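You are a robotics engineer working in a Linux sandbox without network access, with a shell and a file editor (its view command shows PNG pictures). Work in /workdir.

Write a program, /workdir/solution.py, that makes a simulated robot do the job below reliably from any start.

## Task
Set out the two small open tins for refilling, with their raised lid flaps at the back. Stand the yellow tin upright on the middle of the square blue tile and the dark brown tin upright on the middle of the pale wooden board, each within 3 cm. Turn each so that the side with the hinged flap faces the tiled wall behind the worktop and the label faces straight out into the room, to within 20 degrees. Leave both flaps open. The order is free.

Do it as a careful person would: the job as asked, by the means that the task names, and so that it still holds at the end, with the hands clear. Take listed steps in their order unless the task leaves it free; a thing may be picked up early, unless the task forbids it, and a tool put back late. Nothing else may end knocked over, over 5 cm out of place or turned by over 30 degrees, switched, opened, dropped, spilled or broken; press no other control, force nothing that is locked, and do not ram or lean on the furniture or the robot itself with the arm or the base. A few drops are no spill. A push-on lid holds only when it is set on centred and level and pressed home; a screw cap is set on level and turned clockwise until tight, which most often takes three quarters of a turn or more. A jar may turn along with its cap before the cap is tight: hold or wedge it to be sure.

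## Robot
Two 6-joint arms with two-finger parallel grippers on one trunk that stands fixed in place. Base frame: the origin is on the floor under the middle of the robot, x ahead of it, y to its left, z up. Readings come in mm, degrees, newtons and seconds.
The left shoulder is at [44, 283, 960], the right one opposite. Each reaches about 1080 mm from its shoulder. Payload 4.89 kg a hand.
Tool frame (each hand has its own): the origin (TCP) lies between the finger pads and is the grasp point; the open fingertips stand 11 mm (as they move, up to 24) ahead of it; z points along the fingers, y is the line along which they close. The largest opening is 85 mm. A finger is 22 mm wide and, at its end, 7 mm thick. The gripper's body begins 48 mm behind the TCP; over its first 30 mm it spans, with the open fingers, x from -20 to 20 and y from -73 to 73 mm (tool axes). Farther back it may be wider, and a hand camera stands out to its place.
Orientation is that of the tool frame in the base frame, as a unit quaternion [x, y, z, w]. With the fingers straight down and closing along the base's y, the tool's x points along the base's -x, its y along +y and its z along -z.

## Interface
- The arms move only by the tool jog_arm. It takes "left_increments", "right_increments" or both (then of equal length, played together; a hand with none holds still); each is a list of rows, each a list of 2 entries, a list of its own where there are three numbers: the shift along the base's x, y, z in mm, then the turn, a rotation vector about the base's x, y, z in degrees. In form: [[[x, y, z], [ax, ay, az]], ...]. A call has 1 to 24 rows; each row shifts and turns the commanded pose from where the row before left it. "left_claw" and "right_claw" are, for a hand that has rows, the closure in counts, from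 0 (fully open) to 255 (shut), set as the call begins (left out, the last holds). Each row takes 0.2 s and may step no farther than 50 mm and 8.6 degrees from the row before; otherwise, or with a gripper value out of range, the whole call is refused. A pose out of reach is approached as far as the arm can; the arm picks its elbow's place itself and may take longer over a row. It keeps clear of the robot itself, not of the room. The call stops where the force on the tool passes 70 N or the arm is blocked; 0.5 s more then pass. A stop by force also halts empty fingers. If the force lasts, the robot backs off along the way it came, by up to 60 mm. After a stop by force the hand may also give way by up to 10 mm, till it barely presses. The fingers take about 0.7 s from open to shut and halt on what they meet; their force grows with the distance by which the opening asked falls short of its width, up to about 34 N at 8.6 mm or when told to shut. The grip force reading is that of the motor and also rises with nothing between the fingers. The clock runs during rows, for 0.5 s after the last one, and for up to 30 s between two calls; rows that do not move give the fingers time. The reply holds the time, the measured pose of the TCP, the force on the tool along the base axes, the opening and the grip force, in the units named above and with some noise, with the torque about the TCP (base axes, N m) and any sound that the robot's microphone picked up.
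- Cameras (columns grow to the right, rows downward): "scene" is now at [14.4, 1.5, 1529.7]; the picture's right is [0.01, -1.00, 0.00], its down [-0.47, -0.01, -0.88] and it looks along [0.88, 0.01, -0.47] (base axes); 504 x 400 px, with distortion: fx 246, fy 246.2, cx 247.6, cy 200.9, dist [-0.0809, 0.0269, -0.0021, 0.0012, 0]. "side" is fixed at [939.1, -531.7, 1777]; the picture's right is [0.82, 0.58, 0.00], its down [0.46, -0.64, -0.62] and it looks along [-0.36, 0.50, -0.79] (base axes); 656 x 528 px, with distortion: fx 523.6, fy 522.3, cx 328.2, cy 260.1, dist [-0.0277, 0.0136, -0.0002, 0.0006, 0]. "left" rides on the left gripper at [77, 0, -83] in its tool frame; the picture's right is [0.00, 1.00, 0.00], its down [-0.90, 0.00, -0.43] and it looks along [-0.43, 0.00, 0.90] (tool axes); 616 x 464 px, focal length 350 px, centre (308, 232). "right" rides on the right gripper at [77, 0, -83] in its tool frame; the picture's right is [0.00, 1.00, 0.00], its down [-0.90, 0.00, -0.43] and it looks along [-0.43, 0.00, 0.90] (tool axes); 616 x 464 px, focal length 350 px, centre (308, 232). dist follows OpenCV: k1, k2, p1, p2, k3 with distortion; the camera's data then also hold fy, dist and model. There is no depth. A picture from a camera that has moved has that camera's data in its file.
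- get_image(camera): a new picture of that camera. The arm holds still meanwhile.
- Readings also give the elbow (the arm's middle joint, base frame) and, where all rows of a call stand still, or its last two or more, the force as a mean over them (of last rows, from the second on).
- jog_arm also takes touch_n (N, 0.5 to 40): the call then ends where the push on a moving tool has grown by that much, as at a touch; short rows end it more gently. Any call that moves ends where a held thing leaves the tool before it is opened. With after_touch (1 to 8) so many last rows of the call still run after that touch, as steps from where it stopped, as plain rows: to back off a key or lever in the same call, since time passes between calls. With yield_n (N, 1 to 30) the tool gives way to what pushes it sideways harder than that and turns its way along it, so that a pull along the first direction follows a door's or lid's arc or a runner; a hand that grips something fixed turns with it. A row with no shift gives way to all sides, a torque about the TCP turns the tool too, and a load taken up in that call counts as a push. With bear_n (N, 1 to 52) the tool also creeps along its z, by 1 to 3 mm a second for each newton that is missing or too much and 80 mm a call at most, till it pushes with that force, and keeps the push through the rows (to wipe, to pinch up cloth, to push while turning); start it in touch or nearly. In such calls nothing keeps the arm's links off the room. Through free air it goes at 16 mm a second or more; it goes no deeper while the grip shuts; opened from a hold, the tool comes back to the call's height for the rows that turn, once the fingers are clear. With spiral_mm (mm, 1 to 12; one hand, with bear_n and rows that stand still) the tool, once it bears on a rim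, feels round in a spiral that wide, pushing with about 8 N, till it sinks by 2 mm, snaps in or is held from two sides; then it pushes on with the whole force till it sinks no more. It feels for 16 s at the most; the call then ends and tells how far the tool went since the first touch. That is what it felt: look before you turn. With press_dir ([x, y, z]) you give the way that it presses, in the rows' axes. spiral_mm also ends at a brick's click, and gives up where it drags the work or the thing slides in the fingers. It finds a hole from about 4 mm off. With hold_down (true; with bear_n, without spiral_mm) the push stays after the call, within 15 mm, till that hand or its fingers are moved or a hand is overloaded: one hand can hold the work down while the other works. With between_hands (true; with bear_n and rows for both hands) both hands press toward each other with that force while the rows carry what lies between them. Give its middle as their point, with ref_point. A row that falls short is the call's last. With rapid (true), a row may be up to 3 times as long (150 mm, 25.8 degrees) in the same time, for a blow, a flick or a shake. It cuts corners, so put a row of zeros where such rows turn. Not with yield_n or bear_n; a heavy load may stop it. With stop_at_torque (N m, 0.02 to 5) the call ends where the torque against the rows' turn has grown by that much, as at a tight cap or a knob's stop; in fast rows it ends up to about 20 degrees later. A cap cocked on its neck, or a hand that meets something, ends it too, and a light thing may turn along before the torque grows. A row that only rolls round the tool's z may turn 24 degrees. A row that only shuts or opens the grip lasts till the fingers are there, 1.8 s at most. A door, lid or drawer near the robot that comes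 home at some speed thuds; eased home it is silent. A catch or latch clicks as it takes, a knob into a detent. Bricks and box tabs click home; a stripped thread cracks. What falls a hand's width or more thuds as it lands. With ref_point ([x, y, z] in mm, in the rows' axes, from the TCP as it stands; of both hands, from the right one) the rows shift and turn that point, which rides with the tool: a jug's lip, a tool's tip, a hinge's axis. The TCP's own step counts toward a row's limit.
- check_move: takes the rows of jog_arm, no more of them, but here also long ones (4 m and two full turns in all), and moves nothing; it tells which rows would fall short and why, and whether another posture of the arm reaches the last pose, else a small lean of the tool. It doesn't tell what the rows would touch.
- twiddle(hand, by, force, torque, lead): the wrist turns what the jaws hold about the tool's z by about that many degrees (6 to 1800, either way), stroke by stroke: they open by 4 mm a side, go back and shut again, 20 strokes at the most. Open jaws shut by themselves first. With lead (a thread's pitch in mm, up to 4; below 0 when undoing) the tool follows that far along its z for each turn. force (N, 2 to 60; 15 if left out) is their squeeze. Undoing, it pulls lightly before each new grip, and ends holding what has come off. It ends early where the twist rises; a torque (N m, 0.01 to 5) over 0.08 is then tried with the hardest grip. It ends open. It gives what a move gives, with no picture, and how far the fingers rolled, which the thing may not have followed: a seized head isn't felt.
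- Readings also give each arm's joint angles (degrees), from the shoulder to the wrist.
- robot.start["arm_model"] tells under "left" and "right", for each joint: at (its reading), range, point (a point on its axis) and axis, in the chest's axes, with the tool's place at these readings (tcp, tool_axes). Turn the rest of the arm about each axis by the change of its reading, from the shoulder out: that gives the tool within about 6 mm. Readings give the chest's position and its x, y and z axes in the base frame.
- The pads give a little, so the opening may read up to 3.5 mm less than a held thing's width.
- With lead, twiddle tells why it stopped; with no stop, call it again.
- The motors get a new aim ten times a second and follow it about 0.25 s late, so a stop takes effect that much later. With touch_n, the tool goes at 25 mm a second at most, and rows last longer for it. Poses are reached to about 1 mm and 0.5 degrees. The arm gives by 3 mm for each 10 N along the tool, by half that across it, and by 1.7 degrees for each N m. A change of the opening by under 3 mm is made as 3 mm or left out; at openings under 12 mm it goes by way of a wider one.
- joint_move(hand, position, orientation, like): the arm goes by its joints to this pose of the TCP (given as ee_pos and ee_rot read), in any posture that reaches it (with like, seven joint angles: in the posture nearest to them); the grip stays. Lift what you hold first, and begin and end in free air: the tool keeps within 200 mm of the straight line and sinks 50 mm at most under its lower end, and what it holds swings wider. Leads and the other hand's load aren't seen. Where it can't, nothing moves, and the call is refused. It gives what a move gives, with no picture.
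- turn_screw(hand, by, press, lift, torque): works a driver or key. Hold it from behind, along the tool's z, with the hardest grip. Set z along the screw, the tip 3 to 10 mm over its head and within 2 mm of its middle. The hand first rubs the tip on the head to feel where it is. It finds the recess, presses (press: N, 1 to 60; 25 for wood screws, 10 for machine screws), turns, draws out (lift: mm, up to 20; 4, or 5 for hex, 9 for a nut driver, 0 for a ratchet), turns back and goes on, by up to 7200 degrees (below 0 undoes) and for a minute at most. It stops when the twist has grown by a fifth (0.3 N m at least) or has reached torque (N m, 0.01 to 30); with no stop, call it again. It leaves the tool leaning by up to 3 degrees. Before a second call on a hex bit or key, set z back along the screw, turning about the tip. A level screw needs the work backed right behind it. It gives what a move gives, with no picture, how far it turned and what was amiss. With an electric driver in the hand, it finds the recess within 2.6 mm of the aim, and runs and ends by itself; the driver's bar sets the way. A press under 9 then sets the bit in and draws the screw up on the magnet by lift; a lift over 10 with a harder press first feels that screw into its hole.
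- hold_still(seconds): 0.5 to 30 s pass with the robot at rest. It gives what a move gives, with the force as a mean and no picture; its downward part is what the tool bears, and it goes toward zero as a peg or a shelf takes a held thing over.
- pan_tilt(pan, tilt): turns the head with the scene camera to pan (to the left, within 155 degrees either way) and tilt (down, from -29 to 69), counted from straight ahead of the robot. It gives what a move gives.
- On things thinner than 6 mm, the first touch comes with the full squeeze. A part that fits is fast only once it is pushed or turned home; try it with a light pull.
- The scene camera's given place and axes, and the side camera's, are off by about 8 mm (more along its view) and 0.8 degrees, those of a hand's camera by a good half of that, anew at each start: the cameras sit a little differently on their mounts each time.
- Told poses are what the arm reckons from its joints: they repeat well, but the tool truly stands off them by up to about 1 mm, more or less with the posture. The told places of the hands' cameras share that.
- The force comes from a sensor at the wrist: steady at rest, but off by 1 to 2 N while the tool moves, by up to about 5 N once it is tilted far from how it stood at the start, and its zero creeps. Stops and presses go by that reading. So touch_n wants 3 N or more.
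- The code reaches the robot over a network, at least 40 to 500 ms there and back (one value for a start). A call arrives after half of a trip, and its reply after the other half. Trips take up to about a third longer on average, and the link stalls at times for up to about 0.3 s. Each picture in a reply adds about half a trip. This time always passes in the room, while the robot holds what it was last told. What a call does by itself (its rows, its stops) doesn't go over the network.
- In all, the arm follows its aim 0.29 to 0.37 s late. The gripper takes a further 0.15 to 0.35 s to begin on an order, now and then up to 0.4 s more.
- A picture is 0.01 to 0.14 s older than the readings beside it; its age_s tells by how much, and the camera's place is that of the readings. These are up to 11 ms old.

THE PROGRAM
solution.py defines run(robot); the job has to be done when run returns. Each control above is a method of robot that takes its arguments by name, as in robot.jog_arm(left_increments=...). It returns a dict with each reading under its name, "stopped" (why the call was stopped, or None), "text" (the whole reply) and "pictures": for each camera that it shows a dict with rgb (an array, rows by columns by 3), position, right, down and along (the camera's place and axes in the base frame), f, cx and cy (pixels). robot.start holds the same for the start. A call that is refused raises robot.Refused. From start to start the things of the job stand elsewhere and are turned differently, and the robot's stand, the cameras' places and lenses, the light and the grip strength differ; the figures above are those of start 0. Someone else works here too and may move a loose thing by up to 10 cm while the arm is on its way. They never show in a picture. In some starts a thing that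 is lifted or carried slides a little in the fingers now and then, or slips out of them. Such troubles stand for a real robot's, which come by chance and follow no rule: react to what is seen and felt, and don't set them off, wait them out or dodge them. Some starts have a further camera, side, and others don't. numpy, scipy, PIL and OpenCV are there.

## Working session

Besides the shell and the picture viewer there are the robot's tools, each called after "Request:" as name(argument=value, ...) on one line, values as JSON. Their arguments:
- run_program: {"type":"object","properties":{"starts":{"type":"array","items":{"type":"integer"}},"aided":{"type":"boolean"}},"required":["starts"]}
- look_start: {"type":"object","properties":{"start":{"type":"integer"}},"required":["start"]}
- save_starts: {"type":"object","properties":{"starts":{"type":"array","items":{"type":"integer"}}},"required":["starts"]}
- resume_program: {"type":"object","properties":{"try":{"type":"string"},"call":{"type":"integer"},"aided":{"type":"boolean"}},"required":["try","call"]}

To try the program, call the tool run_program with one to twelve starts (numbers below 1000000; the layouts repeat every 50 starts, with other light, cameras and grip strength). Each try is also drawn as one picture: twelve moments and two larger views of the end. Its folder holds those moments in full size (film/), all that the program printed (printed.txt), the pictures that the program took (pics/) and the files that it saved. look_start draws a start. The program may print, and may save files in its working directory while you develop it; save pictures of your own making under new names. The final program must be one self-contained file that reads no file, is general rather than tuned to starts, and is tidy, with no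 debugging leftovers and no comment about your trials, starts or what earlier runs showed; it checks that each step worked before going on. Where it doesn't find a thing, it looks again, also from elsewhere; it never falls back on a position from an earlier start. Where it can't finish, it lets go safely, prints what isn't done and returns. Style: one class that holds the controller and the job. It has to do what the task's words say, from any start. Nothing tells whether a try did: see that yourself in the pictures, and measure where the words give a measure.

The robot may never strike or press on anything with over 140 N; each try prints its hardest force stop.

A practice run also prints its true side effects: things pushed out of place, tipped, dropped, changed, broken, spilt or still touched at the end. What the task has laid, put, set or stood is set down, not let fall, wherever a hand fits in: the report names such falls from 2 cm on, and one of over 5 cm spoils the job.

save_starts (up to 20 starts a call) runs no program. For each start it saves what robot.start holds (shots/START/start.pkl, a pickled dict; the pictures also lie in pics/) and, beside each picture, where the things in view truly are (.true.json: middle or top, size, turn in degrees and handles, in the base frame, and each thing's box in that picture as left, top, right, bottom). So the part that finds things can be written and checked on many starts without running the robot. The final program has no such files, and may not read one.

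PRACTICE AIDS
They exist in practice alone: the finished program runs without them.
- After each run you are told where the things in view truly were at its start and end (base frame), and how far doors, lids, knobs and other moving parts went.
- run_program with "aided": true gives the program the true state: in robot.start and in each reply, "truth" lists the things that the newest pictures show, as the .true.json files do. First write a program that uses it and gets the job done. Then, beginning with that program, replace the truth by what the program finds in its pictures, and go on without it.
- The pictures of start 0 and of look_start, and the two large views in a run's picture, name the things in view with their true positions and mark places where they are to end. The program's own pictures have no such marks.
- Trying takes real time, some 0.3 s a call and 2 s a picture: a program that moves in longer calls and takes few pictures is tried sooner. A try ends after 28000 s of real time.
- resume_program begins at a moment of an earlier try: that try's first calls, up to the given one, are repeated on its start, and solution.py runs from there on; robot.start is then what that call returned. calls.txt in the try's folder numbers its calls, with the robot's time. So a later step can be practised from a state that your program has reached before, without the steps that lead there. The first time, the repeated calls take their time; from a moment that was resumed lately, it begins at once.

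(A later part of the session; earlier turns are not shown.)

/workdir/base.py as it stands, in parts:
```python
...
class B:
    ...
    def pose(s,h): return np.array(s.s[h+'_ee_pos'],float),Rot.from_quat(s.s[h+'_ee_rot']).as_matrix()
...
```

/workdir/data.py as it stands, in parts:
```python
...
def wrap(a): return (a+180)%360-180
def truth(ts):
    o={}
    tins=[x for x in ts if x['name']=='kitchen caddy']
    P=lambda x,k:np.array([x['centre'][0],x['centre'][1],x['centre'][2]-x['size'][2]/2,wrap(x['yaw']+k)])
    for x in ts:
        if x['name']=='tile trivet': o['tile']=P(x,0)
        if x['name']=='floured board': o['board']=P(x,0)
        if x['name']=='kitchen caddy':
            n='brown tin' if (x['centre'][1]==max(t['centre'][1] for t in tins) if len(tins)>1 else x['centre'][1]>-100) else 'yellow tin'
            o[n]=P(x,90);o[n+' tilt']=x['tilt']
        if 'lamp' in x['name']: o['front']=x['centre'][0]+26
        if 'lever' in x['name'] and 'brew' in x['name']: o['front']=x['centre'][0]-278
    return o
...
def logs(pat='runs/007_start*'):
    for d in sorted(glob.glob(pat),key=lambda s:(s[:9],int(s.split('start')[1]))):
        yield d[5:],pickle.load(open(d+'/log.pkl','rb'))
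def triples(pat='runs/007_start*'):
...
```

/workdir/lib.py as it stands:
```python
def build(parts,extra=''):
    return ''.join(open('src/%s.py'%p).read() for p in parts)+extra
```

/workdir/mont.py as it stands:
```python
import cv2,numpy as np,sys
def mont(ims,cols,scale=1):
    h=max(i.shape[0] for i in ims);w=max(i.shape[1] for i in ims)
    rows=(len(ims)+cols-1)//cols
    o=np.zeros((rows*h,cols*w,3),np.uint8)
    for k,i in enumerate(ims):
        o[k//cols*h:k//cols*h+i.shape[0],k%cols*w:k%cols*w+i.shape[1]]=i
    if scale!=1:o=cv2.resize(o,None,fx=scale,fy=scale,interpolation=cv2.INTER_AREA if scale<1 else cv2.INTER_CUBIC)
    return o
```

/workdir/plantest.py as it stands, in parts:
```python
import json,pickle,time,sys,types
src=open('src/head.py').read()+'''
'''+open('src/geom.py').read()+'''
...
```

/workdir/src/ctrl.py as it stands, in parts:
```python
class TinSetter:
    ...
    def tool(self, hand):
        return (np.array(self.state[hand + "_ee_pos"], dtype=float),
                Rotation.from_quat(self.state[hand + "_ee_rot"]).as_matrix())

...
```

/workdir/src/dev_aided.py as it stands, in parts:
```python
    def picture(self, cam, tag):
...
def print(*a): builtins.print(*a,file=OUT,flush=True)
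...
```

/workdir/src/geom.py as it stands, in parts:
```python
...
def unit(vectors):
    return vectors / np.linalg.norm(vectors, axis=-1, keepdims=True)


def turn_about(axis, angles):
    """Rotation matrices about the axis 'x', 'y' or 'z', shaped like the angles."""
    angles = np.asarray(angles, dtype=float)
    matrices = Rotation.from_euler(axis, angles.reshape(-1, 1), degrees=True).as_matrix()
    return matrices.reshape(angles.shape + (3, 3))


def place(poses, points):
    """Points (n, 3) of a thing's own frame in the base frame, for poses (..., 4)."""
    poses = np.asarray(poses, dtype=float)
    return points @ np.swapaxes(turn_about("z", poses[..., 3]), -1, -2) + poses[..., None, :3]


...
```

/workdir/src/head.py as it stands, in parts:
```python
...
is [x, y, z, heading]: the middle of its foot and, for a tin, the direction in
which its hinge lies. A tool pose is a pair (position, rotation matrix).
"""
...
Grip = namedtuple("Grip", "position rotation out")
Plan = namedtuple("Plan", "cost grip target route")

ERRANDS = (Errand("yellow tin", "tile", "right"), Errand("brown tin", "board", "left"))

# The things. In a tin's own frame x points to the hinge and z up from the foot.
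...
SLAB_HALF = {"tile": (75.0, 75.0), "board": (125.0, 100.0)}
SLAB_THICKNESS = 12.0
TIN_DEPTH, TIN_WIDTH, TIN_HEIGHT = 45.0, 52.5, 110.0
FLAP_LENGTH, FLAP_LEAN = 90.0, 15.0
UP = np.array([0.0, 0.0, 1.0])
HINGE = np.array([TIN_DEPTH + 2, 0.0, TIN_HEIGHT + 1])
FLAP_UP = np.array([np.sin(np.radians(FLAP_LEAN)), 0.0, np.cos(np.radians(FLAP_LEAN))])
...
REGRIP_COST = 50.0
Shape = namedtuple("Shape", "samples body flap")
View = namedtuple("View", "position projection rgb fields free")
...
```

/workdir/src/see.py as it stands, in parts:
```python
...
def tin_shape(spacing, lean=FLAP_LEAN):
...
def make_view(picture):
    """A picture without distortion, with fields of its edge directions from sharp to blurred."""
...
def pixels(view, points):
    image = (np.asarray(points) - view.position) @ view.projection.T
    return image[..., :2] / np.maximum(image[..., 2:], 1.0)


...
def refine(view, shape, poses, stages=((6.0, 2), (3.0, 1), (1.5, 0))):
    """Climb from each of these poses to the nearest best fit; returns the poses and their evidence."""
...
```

View /workdir/v/a.png

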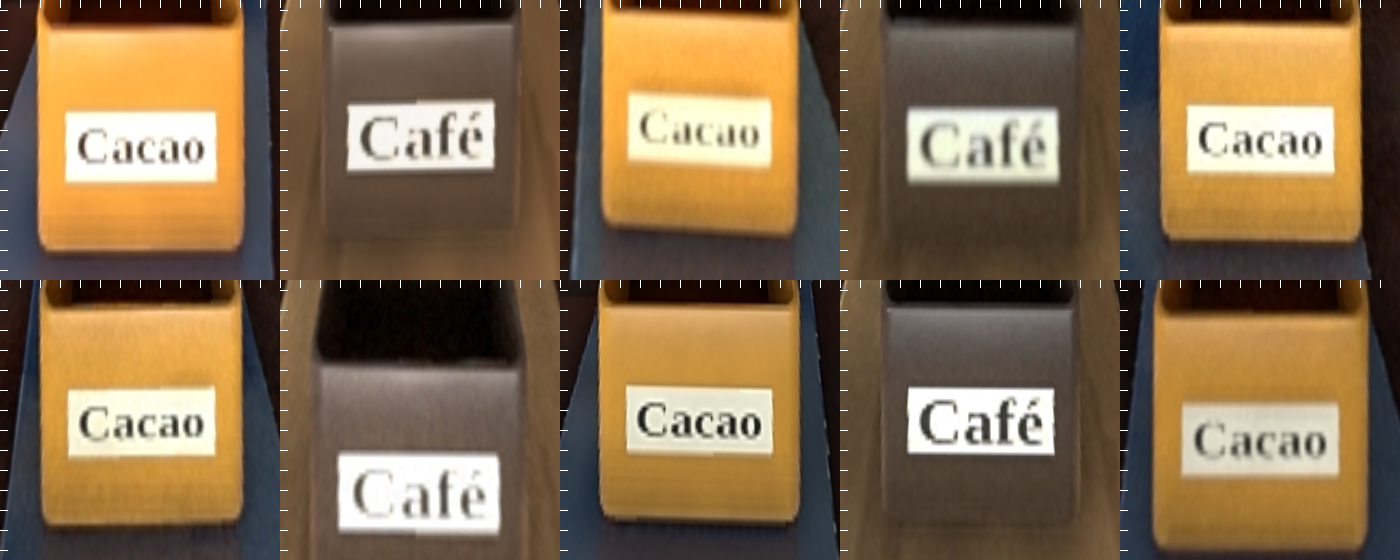

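```bash
cd /workdir && cat > t5.py <<'E'
from lib import *;exec(build(['head','geom','see']))
from data import *
from mont import mont
sh=tin_shape(25)
rng=np.random.default_rng(0)
S={}
def hull(v,pts,shape):
    m=np.zeros(shape,np.uint8);cv2.fillConvexPoly(m,cv2.convexHull(pixels(v,pts).round().astype(np.int32)),1);return m
body=np.array([[x,y,z] for x in(-45,45) for y in(-52,52) for z in(0,110)],float)
rim=body[1::2];flap=np.array([HINGE+FLAP_UP*l+[0,y,0] for l in(0,90) for y in(-52,52)])
lab=np.array([[-45,y,z] for y in(-40,40) for z in(30,75)],float)
er=lambda m,k=7:cv2.erode(m,np.ones((k,k),np.uint8))>0
di=lambda m,k=7:cv2.dilate(m,np.ones((k,k),np.uint8))>0
for n,cam,P,t in triples():
  for p in P[:2]:
    v=make_view(p);H=v.rgb.shape[:2];allm=np.zeros(H,bool);M={}
    for name in('brown tin','yellow tin'):
        q,s=refine(v,sh,t[name][None]);q=q[0] if s[0]>.5 else t[name]
        b,r,f,l=(hull(v,place(q,x),H) for x in(body,rim,flap,lab))
        allm|=di(b|f,15)
        if s[0]>.6: M[name]=er(b|f)&~(di(r)&~er(f))&~di(l);M[name+' in']=er(r)&~di(f)
    am=allm.copy()
    for name in('tile','board'):
        h=SLAB_HALF[name];m=hull(v,place(t[name],np.array([[a*h[0],b*h[1],12] for a in(1,-1) for b in(1,-1)])),H)
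        M[name]=er(m,15)&~allm;am|=di(m,15)
    fr=t.get('front',685)
    M['top']=er(hull(v,np.array([[x,y,900] for x in(fr+15,fr+195) for y in(-480,600)]),H))&~am
    M['back']=er(hull(v,np.array([[x,y,900] for x in(fr+200,fr+560) for y in(-700,700)]),H))&~am
    rgb=cv2.GaussianBlur(v.rgb,(0,0),1.0);r,g,b=np.moveaxis(np.log(rgb+6),-1,0)
    L=np.log(v.rgb.mean(2)+30);gm=cv2.GaussianBlur(np.hypot(cv2.Sobel(L,cv2.CV_32F,1,0,scale=1/8),cv2.Sobel(L,cv2.CV_32F,0,1,scale=1/8)),(0,0),1)
    F=np.dstack([r-g,g-b,(r+g+b)/3,gm])
    for k,m in M.items():
        m[270:]=0
        if m.sum()>200: S.setdefault(k,[]).append(F[m][rng.integers(m.sum(),size=400)])
pickle.dump(S,open('v/S.pkl','wb'))
np.set_printoptions(precision=3,suppress=True,linewidth=200)
for k,a in S.items():
    a=np.concatenate(a);print(k,*[np.percentile(a[:,j],[3,20,50,80,97]) for j in range(4)])
ims=[]
col={'brown tin':(0,255,0),'yellow tin':(0,255,255),'tile':(255,80,0),'board':(255,255,255),'top':(0,0,255),'back':(120,0,120),'brown tin in':(0,110,0),'yellow tin in':(0,120,120)}
for (a,lo,hi),(b,l2,h2) in(((0,-.8,1.1),(1,-.7,1.5)),((0,-.8,1.1),(2,1.5,5.8))):
    im=np.zeros((700,700,3),np.uint8)
    pts=np.concatenate([np.c_[np.concatenate(S[k])[::3],np.tile(col[k],(len(np.concatenate(S[k])[::3]),1))] for k in col]);rng.shuffle(pts)
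    x=((pts[:,a]-lo)/(hi-lo)*700).clip(0,699).astype(int);y=((h2-pts[:,b])/(h2-l2)*700).clip(0,699).astype(int);im[y,x]=pts[:,4:]
    for u in np.arange(-.6,1.1,.2): cv2.putText(im,'%.1f'%u,(int((u-lo)/(hi-lo)*700)-10,690),0,.4,(255,255,255))
    for u in np.arange(np.ceil(l2*5)/5,h2,.2): cv2.putText(im,'%.1f'%u,(0,int((h2-u)/(h2-l2)*700)+4),0,.4,(255,255,255))
    ims.append(im)
cv2.imwrite('v/a.png',mont(ims,2))
E
python t5.py
```

```text
yellow tin [0.235 0.282 0.321 0.353 0.397] [0.421 0.596 0.799 0.9   0.992] [4.388 4.635 4.869 5.045 5.211] [0.002 0.003 0.007 0.022 0.059]
yellow tin in [0.315 0.435 0.662 0.855 1.028] [0.285 0.658 0.954 1.253 1.523] [2.564 2.966 3.408 4.154 4.777] [0.01  0.018 0.032 0.066 0.145]
tile [-0.477 -0.324 -0.161  0.035  0.167] [-0.406 -0.326 -0.19  -0.069  0.015] [3.801 4.022 4.21  4.394 4.613] [0.002 0.006 0.011 0.023 0.055]
board [0.187 0.227 0.254 0.284 0.321] [0.289 0.327 0.358 0.39  0.448] [4.161 4.347 4.476 4.608 4.74 ] [0.003 0.006 0.009 0.014 0.032]
top [0.345 0.432 0.506 0.589 0.695] [0.098 0.158 0.207 0.267 0.365] [3.09  3.354 3.564 3.744 3.936] [0.006 0.01  0.015 0.023 0.042]
back [-0.049  0.049  0.356  0.493  0.664] [-0.047  0.028  0.097  0.167  0.263] [3.129 3.487 3.74  4.02  5.276] [0.005 0.012 0.022 0.054 0.185]
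brown tin [0.027 0.087 0.181 0.225 0.274] [0.015 0.07  0.128 0.175 0.237] [3.779 4.024 4.282 4.62  4.871] [0.003 0.005 0.008 0.018 0.044]
brown tin in [0.08  0.192 0.322 0.455 0.579] [0.012 0.092 0.176 0.28  0.452] [2.001 2.233 2.64  3.487 4.252] [0.007 0.013 0.026 0.061 0.117]
```

View /workdir/v/a.png

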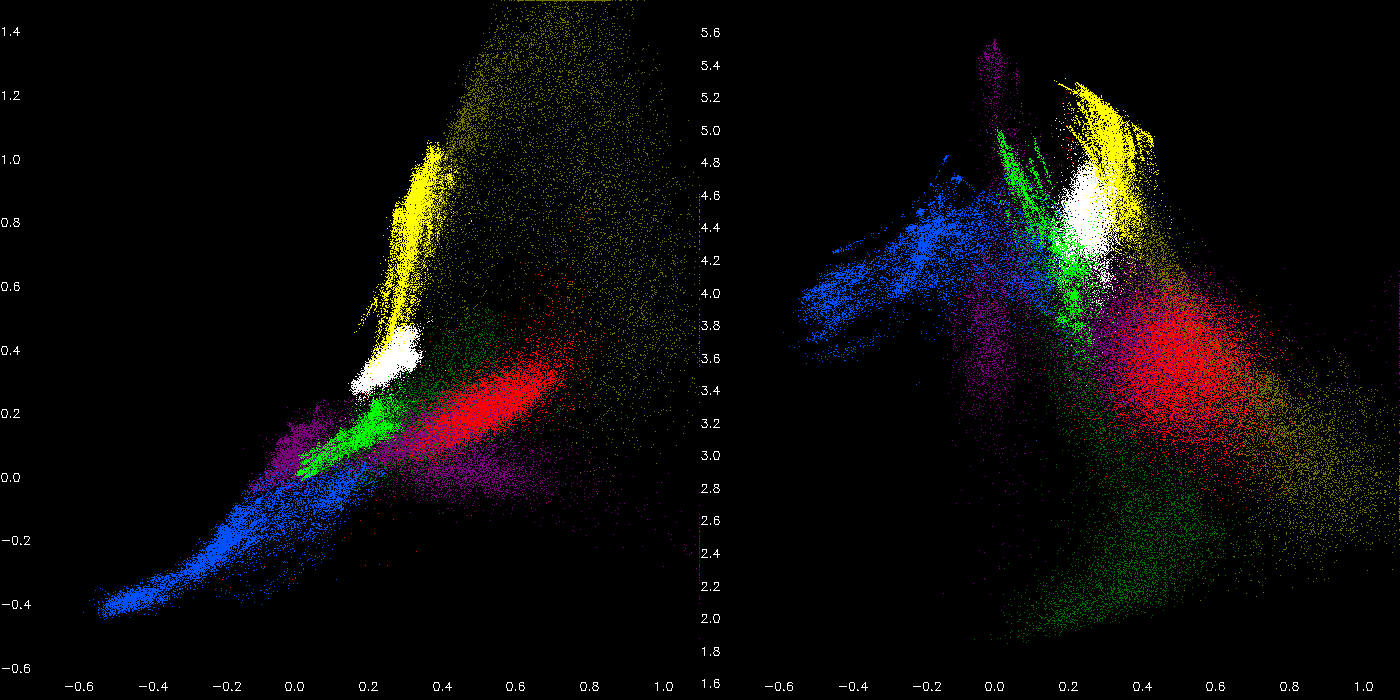

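```bash
cd /workdir && cp src/see.py src/see_old.py && python - <<'E'
s=open('src/head.py').read()
s=s[:s.index('Shape = namedtuple')]
s=s.replace('''Plan = namedtuple("Plan", "cost grip target route")
''','''Plan = namedtuple("Plan", "cost grip target route")
Shape = namedtuple("Shape", "points normals sizes tangents looks flap")
View = namedtuple("View", "position projection tones fields looks free")
''')
s+='''
# How surfaces look: ranges of log(red / green), log(green / blue) and log(brightness).
LOOKS = {
    "yellow tin": ((0.12, 0.55), (0.45, 2.0), (3.8, 6.0)),
    "yellow tin inside": ((0.3, 2.0), (0.38, 2.5), (0.0, 4.9)),
    "brown tin": ((-0.02, 0.33), (-0.04, 0.28), (3.2, 5.1)),
    "brown tin inside": ((-0.1, 0.75), (-0.1, 0.6), (0.0, 3.3)),
    "label": ((-0.15, 0.2), (-0.15, 0.4), (4.5, 6.0)),
    "tile": ((-1.0, 0.25), (-1.0, 0.0), (3.0, 5.0)),
    "board": ((0.1, 0.4), (0.24, 0.54), (3.7, 5.4)),
}
LOOK_BLUR = (0.05, 0.05, 0.25)
LABEL_MIDDLE, LABEL_HALF = 52.5, (37.0, 17.5)
'''
open('src/head.py','w').write(s)
E
cat > src/see.py <<'E'


# ---------------------------------------------------------------- seeing
#
# A thing is a set of flat panels. It is found where the picture has edges along
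# the panels' borders and the right colours within them.

def panel(middle, along, up, look, spacing):
    """Border and face samples of a rectangle with these half sides, facing along x up."""
    normal = np.cross(along, up)
    counts = [max(2, round(2 * np.linalg.norm(half) / spacing)) for half in (along, up)]
    across, upward = (np.linspace(-half, half, 2 * count + 1)[1::2] for half, count in zip((along, up), counts))
    borders = [(middle + 0.92 * step + side * other, normal, steps[1] - steps[0])
               for steps, other in ((across, up), (upward, along)) for side in (1, -1) for step in steps]
    faces = [(middle + one + two, normal / np.prod(counts), list(LOOKS).index(look))
             for one, two in product(across, upward)]
    return borders, faces


def make_shape(panels, flap=None):
    borders, faces = (sum(column, []) for column in zip(*panels))
    points, normals, extras = zip(*borders, *faces)
    return Shape(np.float32(points), np.float32(normals), len(borders), np.float32(extras[:len(borders)]),
                 np.float32(extras[len(borders):]), flap)


def tin_shape(name, spacing, lean=FLAP_LEAN):
    back, left = np.diag([TIN_DEPTH - 0.5, TIN_WIDTH - 0.5, 0.0])[:2]
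    waist = TIN_HEIGHT / 2 * UP
    borders, faces = panel(waist - back, -left, waist, name, spacing)
    beside_label = [face for face in faces if abs(face[0][2] - LABEL_MIDDLE) > LABEL_HALF[1] + 4]
    panels = [(borders, beside_label),
              panel(LABEL_MIDDLE * UP - back, -LABEL_HALF[0] * unit(left), LABEL_HALF[1] * UP, "label", spacing),
              panel(2 * waist, back, left, name + " inside", spacing)]
    panels += [panel(waist + out, along, waist, name, spacing)
               for out, along in ((back, left), (left, -back), (-left, back))]
    flap = turn_about("y", lean)
    half = FLAP_LENGTH / 2 * flap[:, 2]
    panels += [panel(HINGE + half + 3 * side * flap[:, 0], side * left, half, name, spacing) for side in (1, -1)]
    return make_shape(panels, np.float32(flap))


def slab_shape(name, spacing):
    along, across = np.diag(SLAB_HALF[name] + (0.0,))[:2]
    return make_shape([panel(SLAB_THICKNESS * UP, along, across, name, spacing)])


def make_view(picture, scale=1.0):
    """A picture prepared for matching: its edge directions, sharp to blurred, and a map for each look."""
    matrix = np.array([[picture["f"], 0, picture["cx"]], [0, picture["f"], picture["cy"]], [0, 0, 1 / scale]]) * scale
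    rgb = cv2.resize(np.float32(picture["rgb"]), None, fx=scale, fy=scale, interpolation=cv2.INTER_AREA)
    red, green, blue = np.moveaxis(np.log(cv2.GaussianBlur(rgb, (0, 0), 0.9) + 6), -1, 0)
    tones = np.dstack([red - green, green - blue, (red + green + blue) / 3])
    across, down = (cv2.Sobel(tones * np.float32([2, 1, 1]), cv2.CV_32F, *order, scale=1 / 8)
                    for order in ((1, 0), (0, 1)))
    field = np.dstack([(down ** 2 - across ** 2).sum(-1), -2 * (across * down).sum(-1)])
    field /= (across ** 2 + down ** 2).sum(-1, keepdims=True) + FAINT ** 2
    fields = [cv2.GaussianBlur(field, (0, 0), blur) for blur in (0.7, 1.5, 3.0)]
    smooth = cv2.GaussianBlur(tones, (0, 0), 1.0)
    looks = [(np.minimum(smooth - low, high - smooth) / LOOK_BLUR).min(-1).clip(-1, 1)
             for low, high in map(np.transpose, LOOKS.values())]
    axes = np.array([picture["right"], picture["down"], picture["along"]], dtype=float)
    free = np.pad(np.ones(np.subtract(red.shape, 4), np.uint8), 2)
    return View(np.array(picture["position"], dtype=float), matrix @ axes, tones, fields,
                np.float32(np.vstack(looks)), free)


def pixels(view, points):
    image = (np.asarray(points) - view.position) @ view.projection.T
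    return image[..., :2] / np.maximum(image[..., 2:], 10.0)


def hide(view, hulls, margin=4):
    """The view without what lies in or behind the convex hulls of these sets of points."""
    free = view.free.copy()
    for points in hulls:
        outline = cv2.convexHull(np.int32(pixels(view, points)))
        cv2.fillConvexPoly(free, outline, 0)
        cv2.polylines(free, [outline], True, 0, 2 * margin)
    return view._replace(free=free)


def finger_hulls(tool, opening):
    inner = opening / 2 - 3
    corners = np.array([[x, y, z] for y, z in ((inner, 26), (inner + 14, 26), (inner, -30), (inner + 45, -30))
                        for x in (-15, 15)])
    return [corners * [1, side, 1] @ tool[1].T + tool[0] for side in (1, -1)]


def support(view, shape, poses, blur):
    """For each pose: agreement of the edges, agreement of the colours, and the share that is in view."""
    turn = turn_about("z", poses[:, 3])
    eye = np.float32((view.position - poses[:, :3])[:, None] @ turn)[:, 0]
    lens = np.float32(view.projection @ turn).transpose(1, 0, 2)
    facing = np.maximum(eye @ shape.normals.T - (shape.normals * shape.points).sum(1), 0)
    if shape.flap is not None:
        near = (np.float32(shape.points - HINGE) @ shape.flap).T
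        far = (np.float32(eye - HINGE) @ shape.flap).T[..., None]
        share = near[0] / (near[0] - far[0] + 1e-3)
        aside, up = (near[k] + share * (far[k] - near[k]) for k in (1, 2))
        facing *= (share < 0) | (share > 1) | (np.abs(aside) > TIN_WIDTH) | (up < 0) | (up > FLAP_LENGTH)
    u, v, depth = lens @ shape.points.T - (lens * eye).sum(-1, keepdims=True)
    depth = np.maximum(depth, 10.0)
    u, v = u / depth, v / depth
    free = cv2.remap(view.free, u, v, cv2.INTER_NEAREST)
    border, face = np.s_[:, :shape.sizes], np.s_[:, shape.sizes:]

    du, dv, slope = lens @ shape.tangents.T
    du, dv = du - u[border] * slope, dv - v[border] * slope
    length = np.sqrt(du * du + dv * dv) + 1e-3
    field = cv2.remap(view.fields[blur], u[border], v[border], cv2.INTER_LINEAR)
    along = (field[..., 0] * (du * du - dv * dv) + field[..., 1] * 2 * du * dv) / length ** 2
    length *= facing[border] > 0
    seen = length * free[border]

    colour = cv2.remap(view.looks, u[face], v[face] + shape.looks * len(view.free), cv2.INTER_NEAREST)
    area = facing[face] * free[face]
    return ((seen * along).sum(1) / (seen.sum(1) + 1e-3), (area * colour).sum(1) / (area.sum(1) + 1e-3),
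            seen.sum(1) / (length.sum(1) + 1e-3))


def evidence(view, shape, poses, blur=0):
    parts = [support(view, shape, poses[k:k + 1000], blur) for k in range(0, len(poses), 1000)]
    edges, colours, share = (np.concatenate(column) for column in zip(*parts))
    return ((1 - CW) * edges + CW * colours) * np.sqrt(np.minimum(share / 0.5, 1.0))


def refine(view, shape, poses, stages=((6.0, 2), (3.0, 1), (1.5, 0))):
    """Climb from each of these poses to the nearest best fit; returns the poses and their evidence."""
    moves = np.array([(x, y, 0, turn * 0.8) for x, y, turn in product((0, 1, -1), repeat=3)])
    for step, blur in stages:
        for _ in range(2):
            tried = poses[:, None] + step * moves
            scores = evidence(view, shape, tried.reshape(-1, 4), blur).reshape(len(poses), -1)
            poses = tried[np.arange(len(poses)), scores.argmax(1)]
    return poses, scores.max(1)


def best_apart(poses, scores, count, apart=25.0):
    """Indices of the best poses, no two of them nearly the same."""
    chosen = []
    order = np.argsort(-scores)[:100 * count]
    while len(order) and len(chosen) < count:
        chosen.append(order[0])
        offset = poses[order] - poses[order[0]]
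        order = order[(np.hypot(offset[:, 0], offset[:, 1]) > apart) | (np.abs(wrap(offset[:, 3])) > apart)]
    return np.array(chosen, dtype=int)
FAINT=0.035;CW=0.35
E
cat > dv.py <<'E'
from lib import *;exec(build(['head','geom','see']))
from data import *
from mont import mont
import time,sys
np.set_printoptions(precision=2,suppress=True,linewidth=200)
def toolof(p):
    r=p['read'];h=p['cam'];return np.array(r[h+'_ee_pos']),Rotation.from_quat(r[h+'_ee_rot']).as_matrix()
def V(p,scale=1.):
    return hide(make_view(p,scale),finger_hulls(toolof(p),p['read'][p['cam']+'_grip_width']))
def image(p,v):
    im=cv2.resize(p['rgb'][...,::-1],v.free.shape[::-1]);im=np.clip(255*(im/255.)**.7,0,255).astype(np.uint8)
    im[v.free==0]=im[v.free==0]//2+np.uint8([80,0,0]);return im
def draw(v,shape,pose,im,c):
    pts=place(pose,shape.points.astype(float))[:shape.sizes];n=shape.normals[:shape.sizes]@turn_about('z',pose[3]).T
    for u in pixels(v,pts[((v.position-pts)*n).sum(1)>0]): cv2.circle(im,tuple(int(a) for a in u.round()),1,c,-1)
E
cat > t6.py <<'E'
exec(open('dv.py').read())
ims=[];W=[]
for d,L in logs():
    H=[p for p in L if p['tag']=='hover'];N=[p for p in L if p['tag']=='near']
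    for p in (H[0],H[-1]):
        v=V(p);t=truth(p['truth']);name='brown tin' if p['cam']=='left' else 'yellow tin'
        im=image(p,v)
        if name in t: draw(v,tin_shape(name,8),t[name],im,(0,255,0))
        ims.append(im)
    for cam in('left','right'):
        p=[p for p in L if p['tag']=='far' and p['cam']==cam][0];v=V(p);t=truth(p['truth'])
        m=v.free==0;m[:330]=0;m[:,:5]=0;m[-5:]=0
        b=pixels(v,place(t['board'],slab_shape('board',30).points[-48:].astype(float))).round().astype(int).clip(0,[615,463])
        W.append(np.r_[np.median(v.tones[m],0),np.median(v.tones[b[:,1],b[:,0]],0)])
W=np.array(W);print(W.mean(0),W.std(0),(W[:,3:]-W[:,:3]).std(0))
cv2.imwrite('v/a.png',mont(ims[:16],4,.7))
E
python t6.py
```

```text
[0.01 0.03 4.36 0.25 0.36 4.53] [0.04 0.03 0.2  0.03 0.04 0.09] [0.02 0.01 0.18]
```

View /workdir/v/a.png

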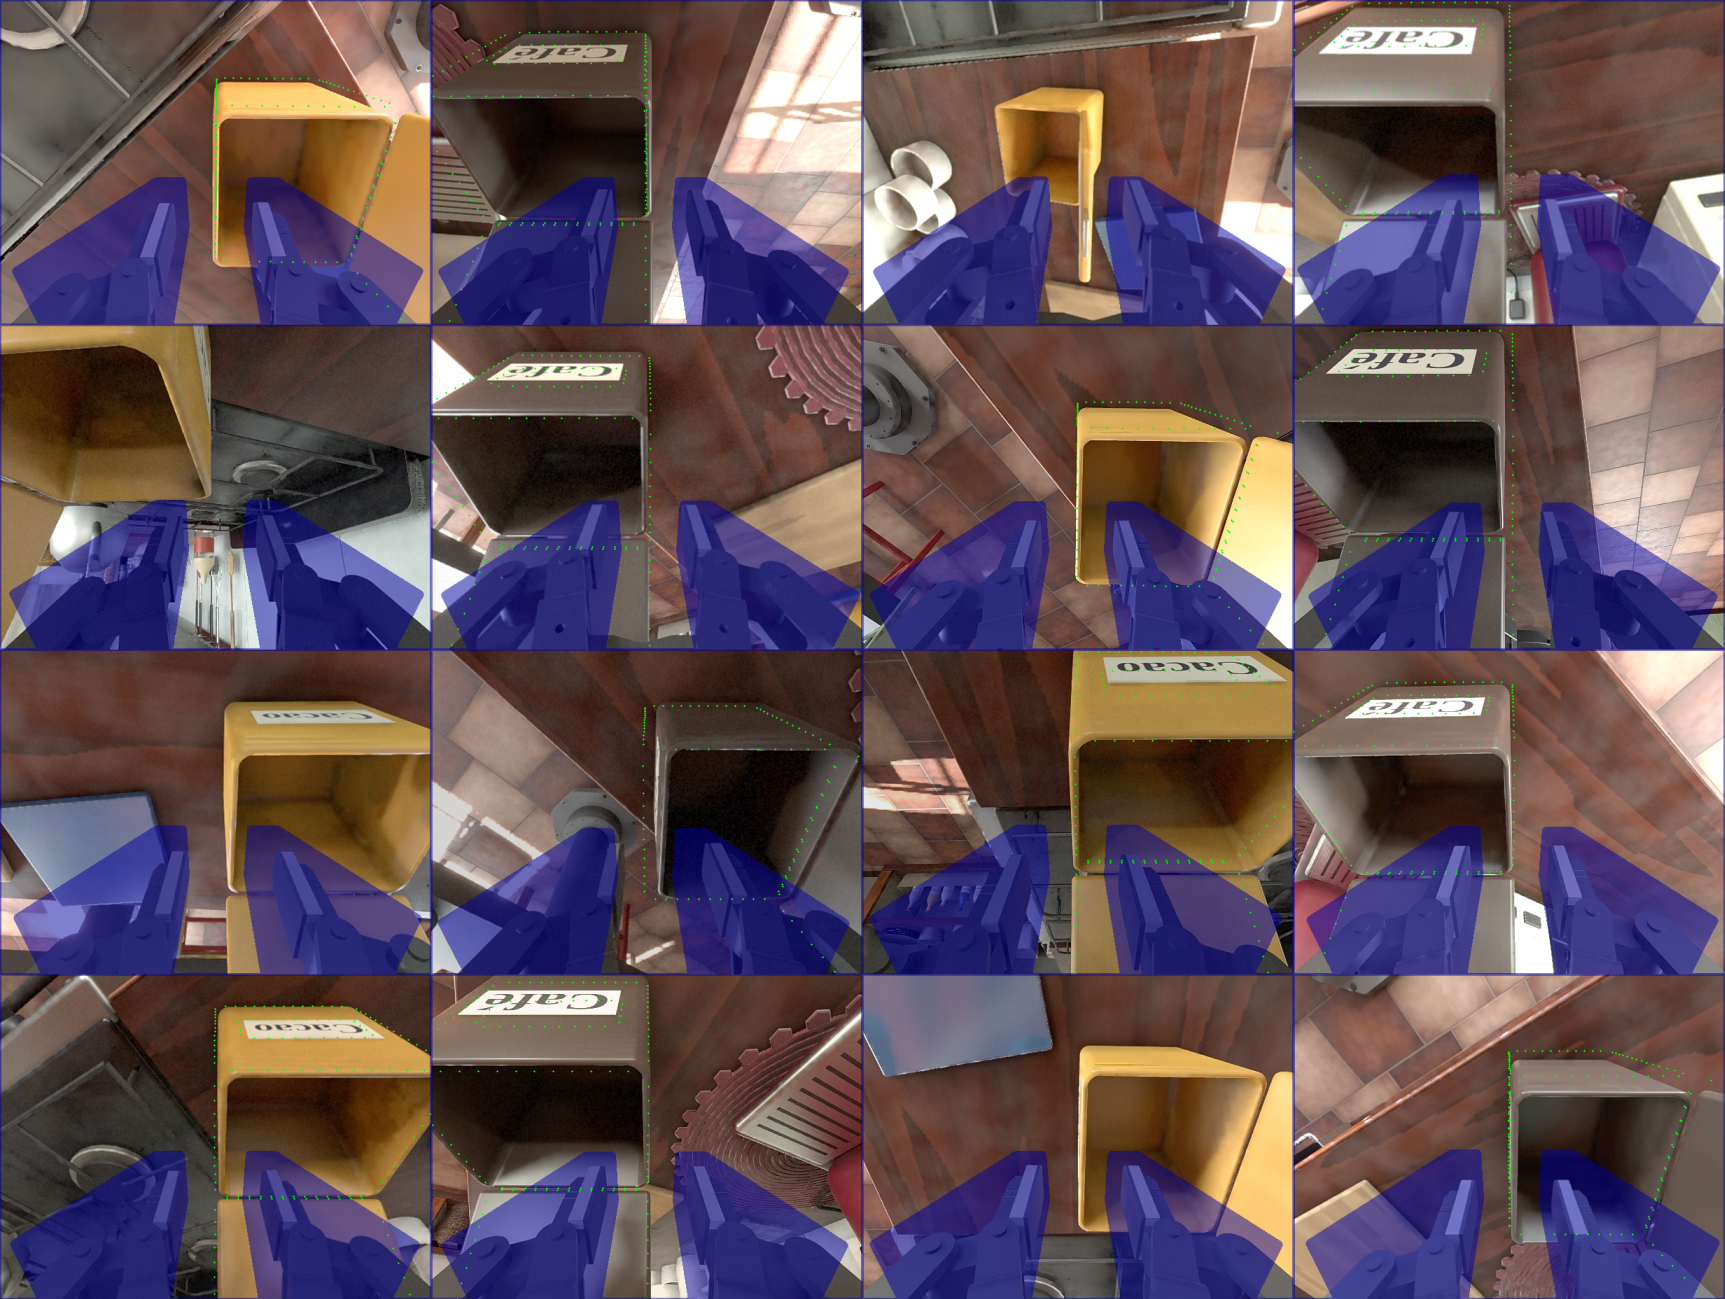

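```bash
cd /workdir && python - <<'E'
s=open('src/see.py').read()
s=s.replace('''def make_view(picture, scale=1.0):''','''def colour_cast(picture):
    """The tint of a hand camera, from the grey links of the open fingers in its lower corners."""
    rows, columns = np.array(picture["rgb"].shape[:2]) // (12, 5)
    links = np.roll(picture["rgb"][-rows:], columns, axis=1)[:, :2 * columns]
    grey = np.median(links.reshape(-1, 3), axis=0) + 1
    return np.float32(grey / grey.mean())


def make_view(picture, cast, scale=1.0):''')
s=s.replace('np.float32(picture["rgb"]), None','np.float32(picture["rgb"]) / cast, None')
s=s.replace("((inner, 26), (inner + 14, 26), (inner, -30), (inner + 45, -30))","((inner, 22), (inner + 13, 22), (inner, -35), (inner + 40, -35))").replace("for x in (-15, 15)]","for x in (-13, 13)]")
open('src/see.py','w').write(s)
s=open('dv.py').read()
s=s.replace("make_view(p,scale)","make_view(p,p['cast'],scale)")
s+='''
import data
_logs=data.logs
def logs(pat='runs/007_start*'):
    for d,L in _logs(pat):
        C={h:colour_cast({'rgb':cv2.imread(f'runs/{d}/pics/000_{h}.png')[...,::-1]}) for h in('left','right')}
        for p in L: p['cast']=C.get(p['cam'],np.ones(3,np.float32))
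        yield d,L
data.logs=logs
'''
open('dv.py','w').write(s)
s=open('t5.py').read()
s=s.replace("from lib import *;exec(build(['head','geom','see']))\nfrom data import *\nfrom mont import mont\nsh=tin_shape(25)","exec(open('dv.py').read())")
s=s.replace("v=make_view(p);H=v.rgb.shape[:2]","v=V(p);H=v.free.shape").replace("refine(v,sh,","refine(v,tin_shape(name,25),")
i=s.index("    rgb=cv2.Gauss");j=s.index("    for k,m in M.items()")
s=s[:i]+"    F=cv2.GaussianBlur(v.tones,(0,0),1);F=np.dstack([F,F[...,0]*0])\n"+s[j:]
s=s.replace("s[0]>.6: M[name]","s[0]>.5: M[name+' label']=er(l,9)&~di(f)&(np.cos(np.radians(q[3]))>.7);M[name]").replace("[3,20,50,80,97]) for j in range(4)","[1,5,50,95,99]) for j in range(3)")
s=s[:s.index('ims=[]')]
open('t5.py','w').write(s)
E
python t5.py
python - <<'E'
import os;os.chdir('/workdir')
import sys;sys.path.insert(0,'.')
exec(open('dv.py').read())
for d,L in logs():
    print(d,*[ (np.log(p['cast']/p['cast'][1])[[0,2]],np.log(colour_cast(p)/colour_cast(p)[1])[[0,2]]) for p in [q for q in L if q['tag']=='far'][:2]])
E
```

```text
brown tin [0.014 0.034 0.18  0.247 0.313] [-0.001  0.023  0.118  0.197  0.231] [3.297 3.538 4.224 4.847 4.961]
yellow tin [0.144 0.201 0.324 0.36  0.369] [0.396 0.456 0.795 0.932 0.965] [4.296 4.437 4.871 5.178 5.25 ]
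yellow tin in [0.239 0.337 0.653 0.978 1.051] [0.154 0.37  0.956 1.467 1.611] [2.431 2.651 3.403 4.686 4.91 ]
tile [-0.576 -0.467 -0.17   0.144  0.169] [-0.441 -0.415 -0.197 -0.019  0.011] [3.707 3.856 4.215 4.558 4.707]
board [0.083 0.189 0.249 0.281 0.293] [0.287 0.306 0.347 0.38  0.394] [4.059 4.223 4.476 4.714 4.795]
top [0.282 0.353 0.496 0.656 0.721] [0.094 0.122 0.195 0.311 0.405] [2.96  3.154 3.562 3.892 3.998]
back [-0.122 -0.031  0.344  0.611  0.817] [-0.098 -0.027  0.085  0.222  0.293] [2.895 3.222 3.739 4.788 5.48 ]
brown tin in [0.052 0.098 0.308 0.525 0.622] [-0.018  0.027  0.165  0.407  0.485] [1.955 2.039 2.66  4.134 4.416]
yellow tin label [-0.076 -0.051  0.024  0.083  0.133] [-0.021  0.005  0.099  0.168  0.26 ] [4.87  5.031 5.362 5.524 5.549]
brown tin label [-0.058 -0.051  0.006  0.043  0.058] [-0.024 -0.017  0.035  0.107  0.12 ] [4.676 4.936 5.37  5.533 5.553]
007_start8 (array([ 0.09, -0.05], dtype=float32), array([ 0.13, -0.05], dtype=float32)) (array([ 0.06, -0.05], dtype=float32), array([ 0.08, -0.07], dtype=float32))
007_start9 (array([ 0.06, -0.1 ], dtype=float32), array([ 0.11, -0.13], dtype=float32)) (array([ 0.  , -0.04], dtype=float32), array([ 0.04, -0.05], dtype=float32))
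007_start10 (array([-0.01,  0.  ], dtype=float32), array([ 0.02, -0.02], dtype=float32)) (array([ 0.06, -0.03], dtype=float32), array([ 0.1 , -0.02], dtype=float32))
007_start11 (array([-0.04,  0.02], dtype=float32), array([-0.03,  0.03], dtype=float32)) (array([-0.02,  0.01], dtype=float32), array([0.  , 0.02], dtype=float32))
007_start12 (array([-0.03,  0.03], dtype=float32), array([0.  , 0.02], dtype=float32)) (array([ 0.  , -0.04], dtype=float32), array([0.02, 0.  ], dtype=float32))
007_start13 (array([ 0.17, -0.06], dtype=float32), array([-0.02, -0.02], dtype=float32)) (array([ 0.01, -0.03], dtype=float32), array([ 0.02, -0.04], dtype=float32))
007_start14 (array([ 0.03, -0.06], dtype=float32), array([ 0.07, -0.08], dtype=float32)) (array([ 0.07, -0.08], dtype=float32), array([ 0.1, -0.1], dtype=float32))
007_start15 (array([-0.02,  0.  ], dtype=float32), array([ 0.  , -0.02], dtype=float32)) (array([-0.01,  0.02], dtype=float32), array([0., 0.], dtype=float32))
007_start16 (array([-0.01,  0.  ], dtype=float32), array([ 0.03, -0.02], dtype=float32)) (array([-0.01,  0.02], dtype=float32), array([-0.01,  0.  ], dtype=float32))
007_start17 (array([ 0.04, -0.02], dtype=float32), array([ 0.06, -0.04], dtype=float32)) (array([ 0.01, -0.03], dtype=float32), array([ 0.05, -0.04], dtype=float32))
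007_start18 (array([-0.08,  0.08], dtype=float32), array([-0.04,  0.06], dtype=float32)) (array([-0.01,  0.03], dtype=float32), array([0.04, 0.02], dtype=float32))
007_start19 (array([-0.01, -0.01], dtype=float32), array([ 0.02, -0.02], dtype=float32)) (array([ 0.01, -0.03], dtype=float32), array([ 0.03, -0.03], dtype=float32))
```

```bash
cd /workdir && python - <<'E'
s=open('src/see.py').read()
i=s.index('def colour_cast');j=s.index('def make_view')
s=s[:i]+'''def colour_cast(picture):
    """The tint of a hand camera at its lookout, where grey fingers and the wall fill the last rows."""
    rows = np.float32(picture["rgb"][-len(picture["rgb"]) // 8:]).reshape(-1, 3) + 1
    rows = rows[rows.max(axis=1) <= np.percentile(rows.max(axis=1), 50)]
    return np.median(rows / rows.mean(axis=1, keepdims=True), axis=0)


'''+s[j:]
open('src/see.py','w').write(s)
s=open('dv.py').read()
s=s.replace("""C={h:colour_cast({'rgb':cv2.imread(f'runs/{d}/pics/000_{h}.png')[...,::-1]}) for h in('left','right')}
        for p in L: p['cast']""","""C={}
        for p in L:
            if p['tag']=='far' or (p['tag']=='survey' and p['cam']!='scene'): C[p['cam']]=colour_cast(p)
            p['cast']""")
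open('dv.py','w').write(s)
E
python t5.py
```

```text
brown tin [-0.002  0.02   0.167  0.238  0.297] [0.002 0.014 0.104 0.184 0.218] [3.299 3.531 4.227 4.851 4.961]
yellow tin [0.129 0.222 0.31  0.356 0.373] [0.377 0.437 0.781 0.918 0.951] [4.291 4.433 4.869 5.179 5.249]
yellow tin in [0.235 0.321 0.652 0.966 1.045] [0.134 0.352 0.941 1.463 1.604] [2.421 2.636 3.393 4.689 4.918]
tile [-0.5   -0.471 -0.181  0.13   0.166] [-0.445 -0.428 -0.214 -0.033 -0.006] [3.704 3.857 4.214 4.556 4.709]
board [0.175 0.192 0.236 0.28  0.298] [0.281 0.3   0.332 0.362 0.374] [4.063 4.222 4.475 4.714 4.794]
top [0.297 0.351 0.488 0.649 0.715] [0.089 0.112 0.183 0.299 0.394] [2.945 3.153 3.561 3.893 4.   ]
back [-0.075 -0.043  0.337  0.6    0.795] [-0.095 -0.037  0.074  0.21   0.279] [2.907 3.217 3.736 4.769 5.479]
brown tin in [0.037 0.09  0.303 0.514 0.612] [-0.02   0.022  0.157  0.4    0.479] [1.954 2.041 2.657 4.133 4.413]
yellow tin label [-0.096 -0.075  0.012  0.07   0.124] [-0.041 -0.007  0.08   0.156  0.243] [4.842 5.023 5.358 5.523 5.549]
brown tin label [-0.078 -0.064 -0.01   0.03   0.041] [-0.04  -0.03   0.021  0.09   0.104] [4.676 4.943 5.371 5.537 5.554]
```

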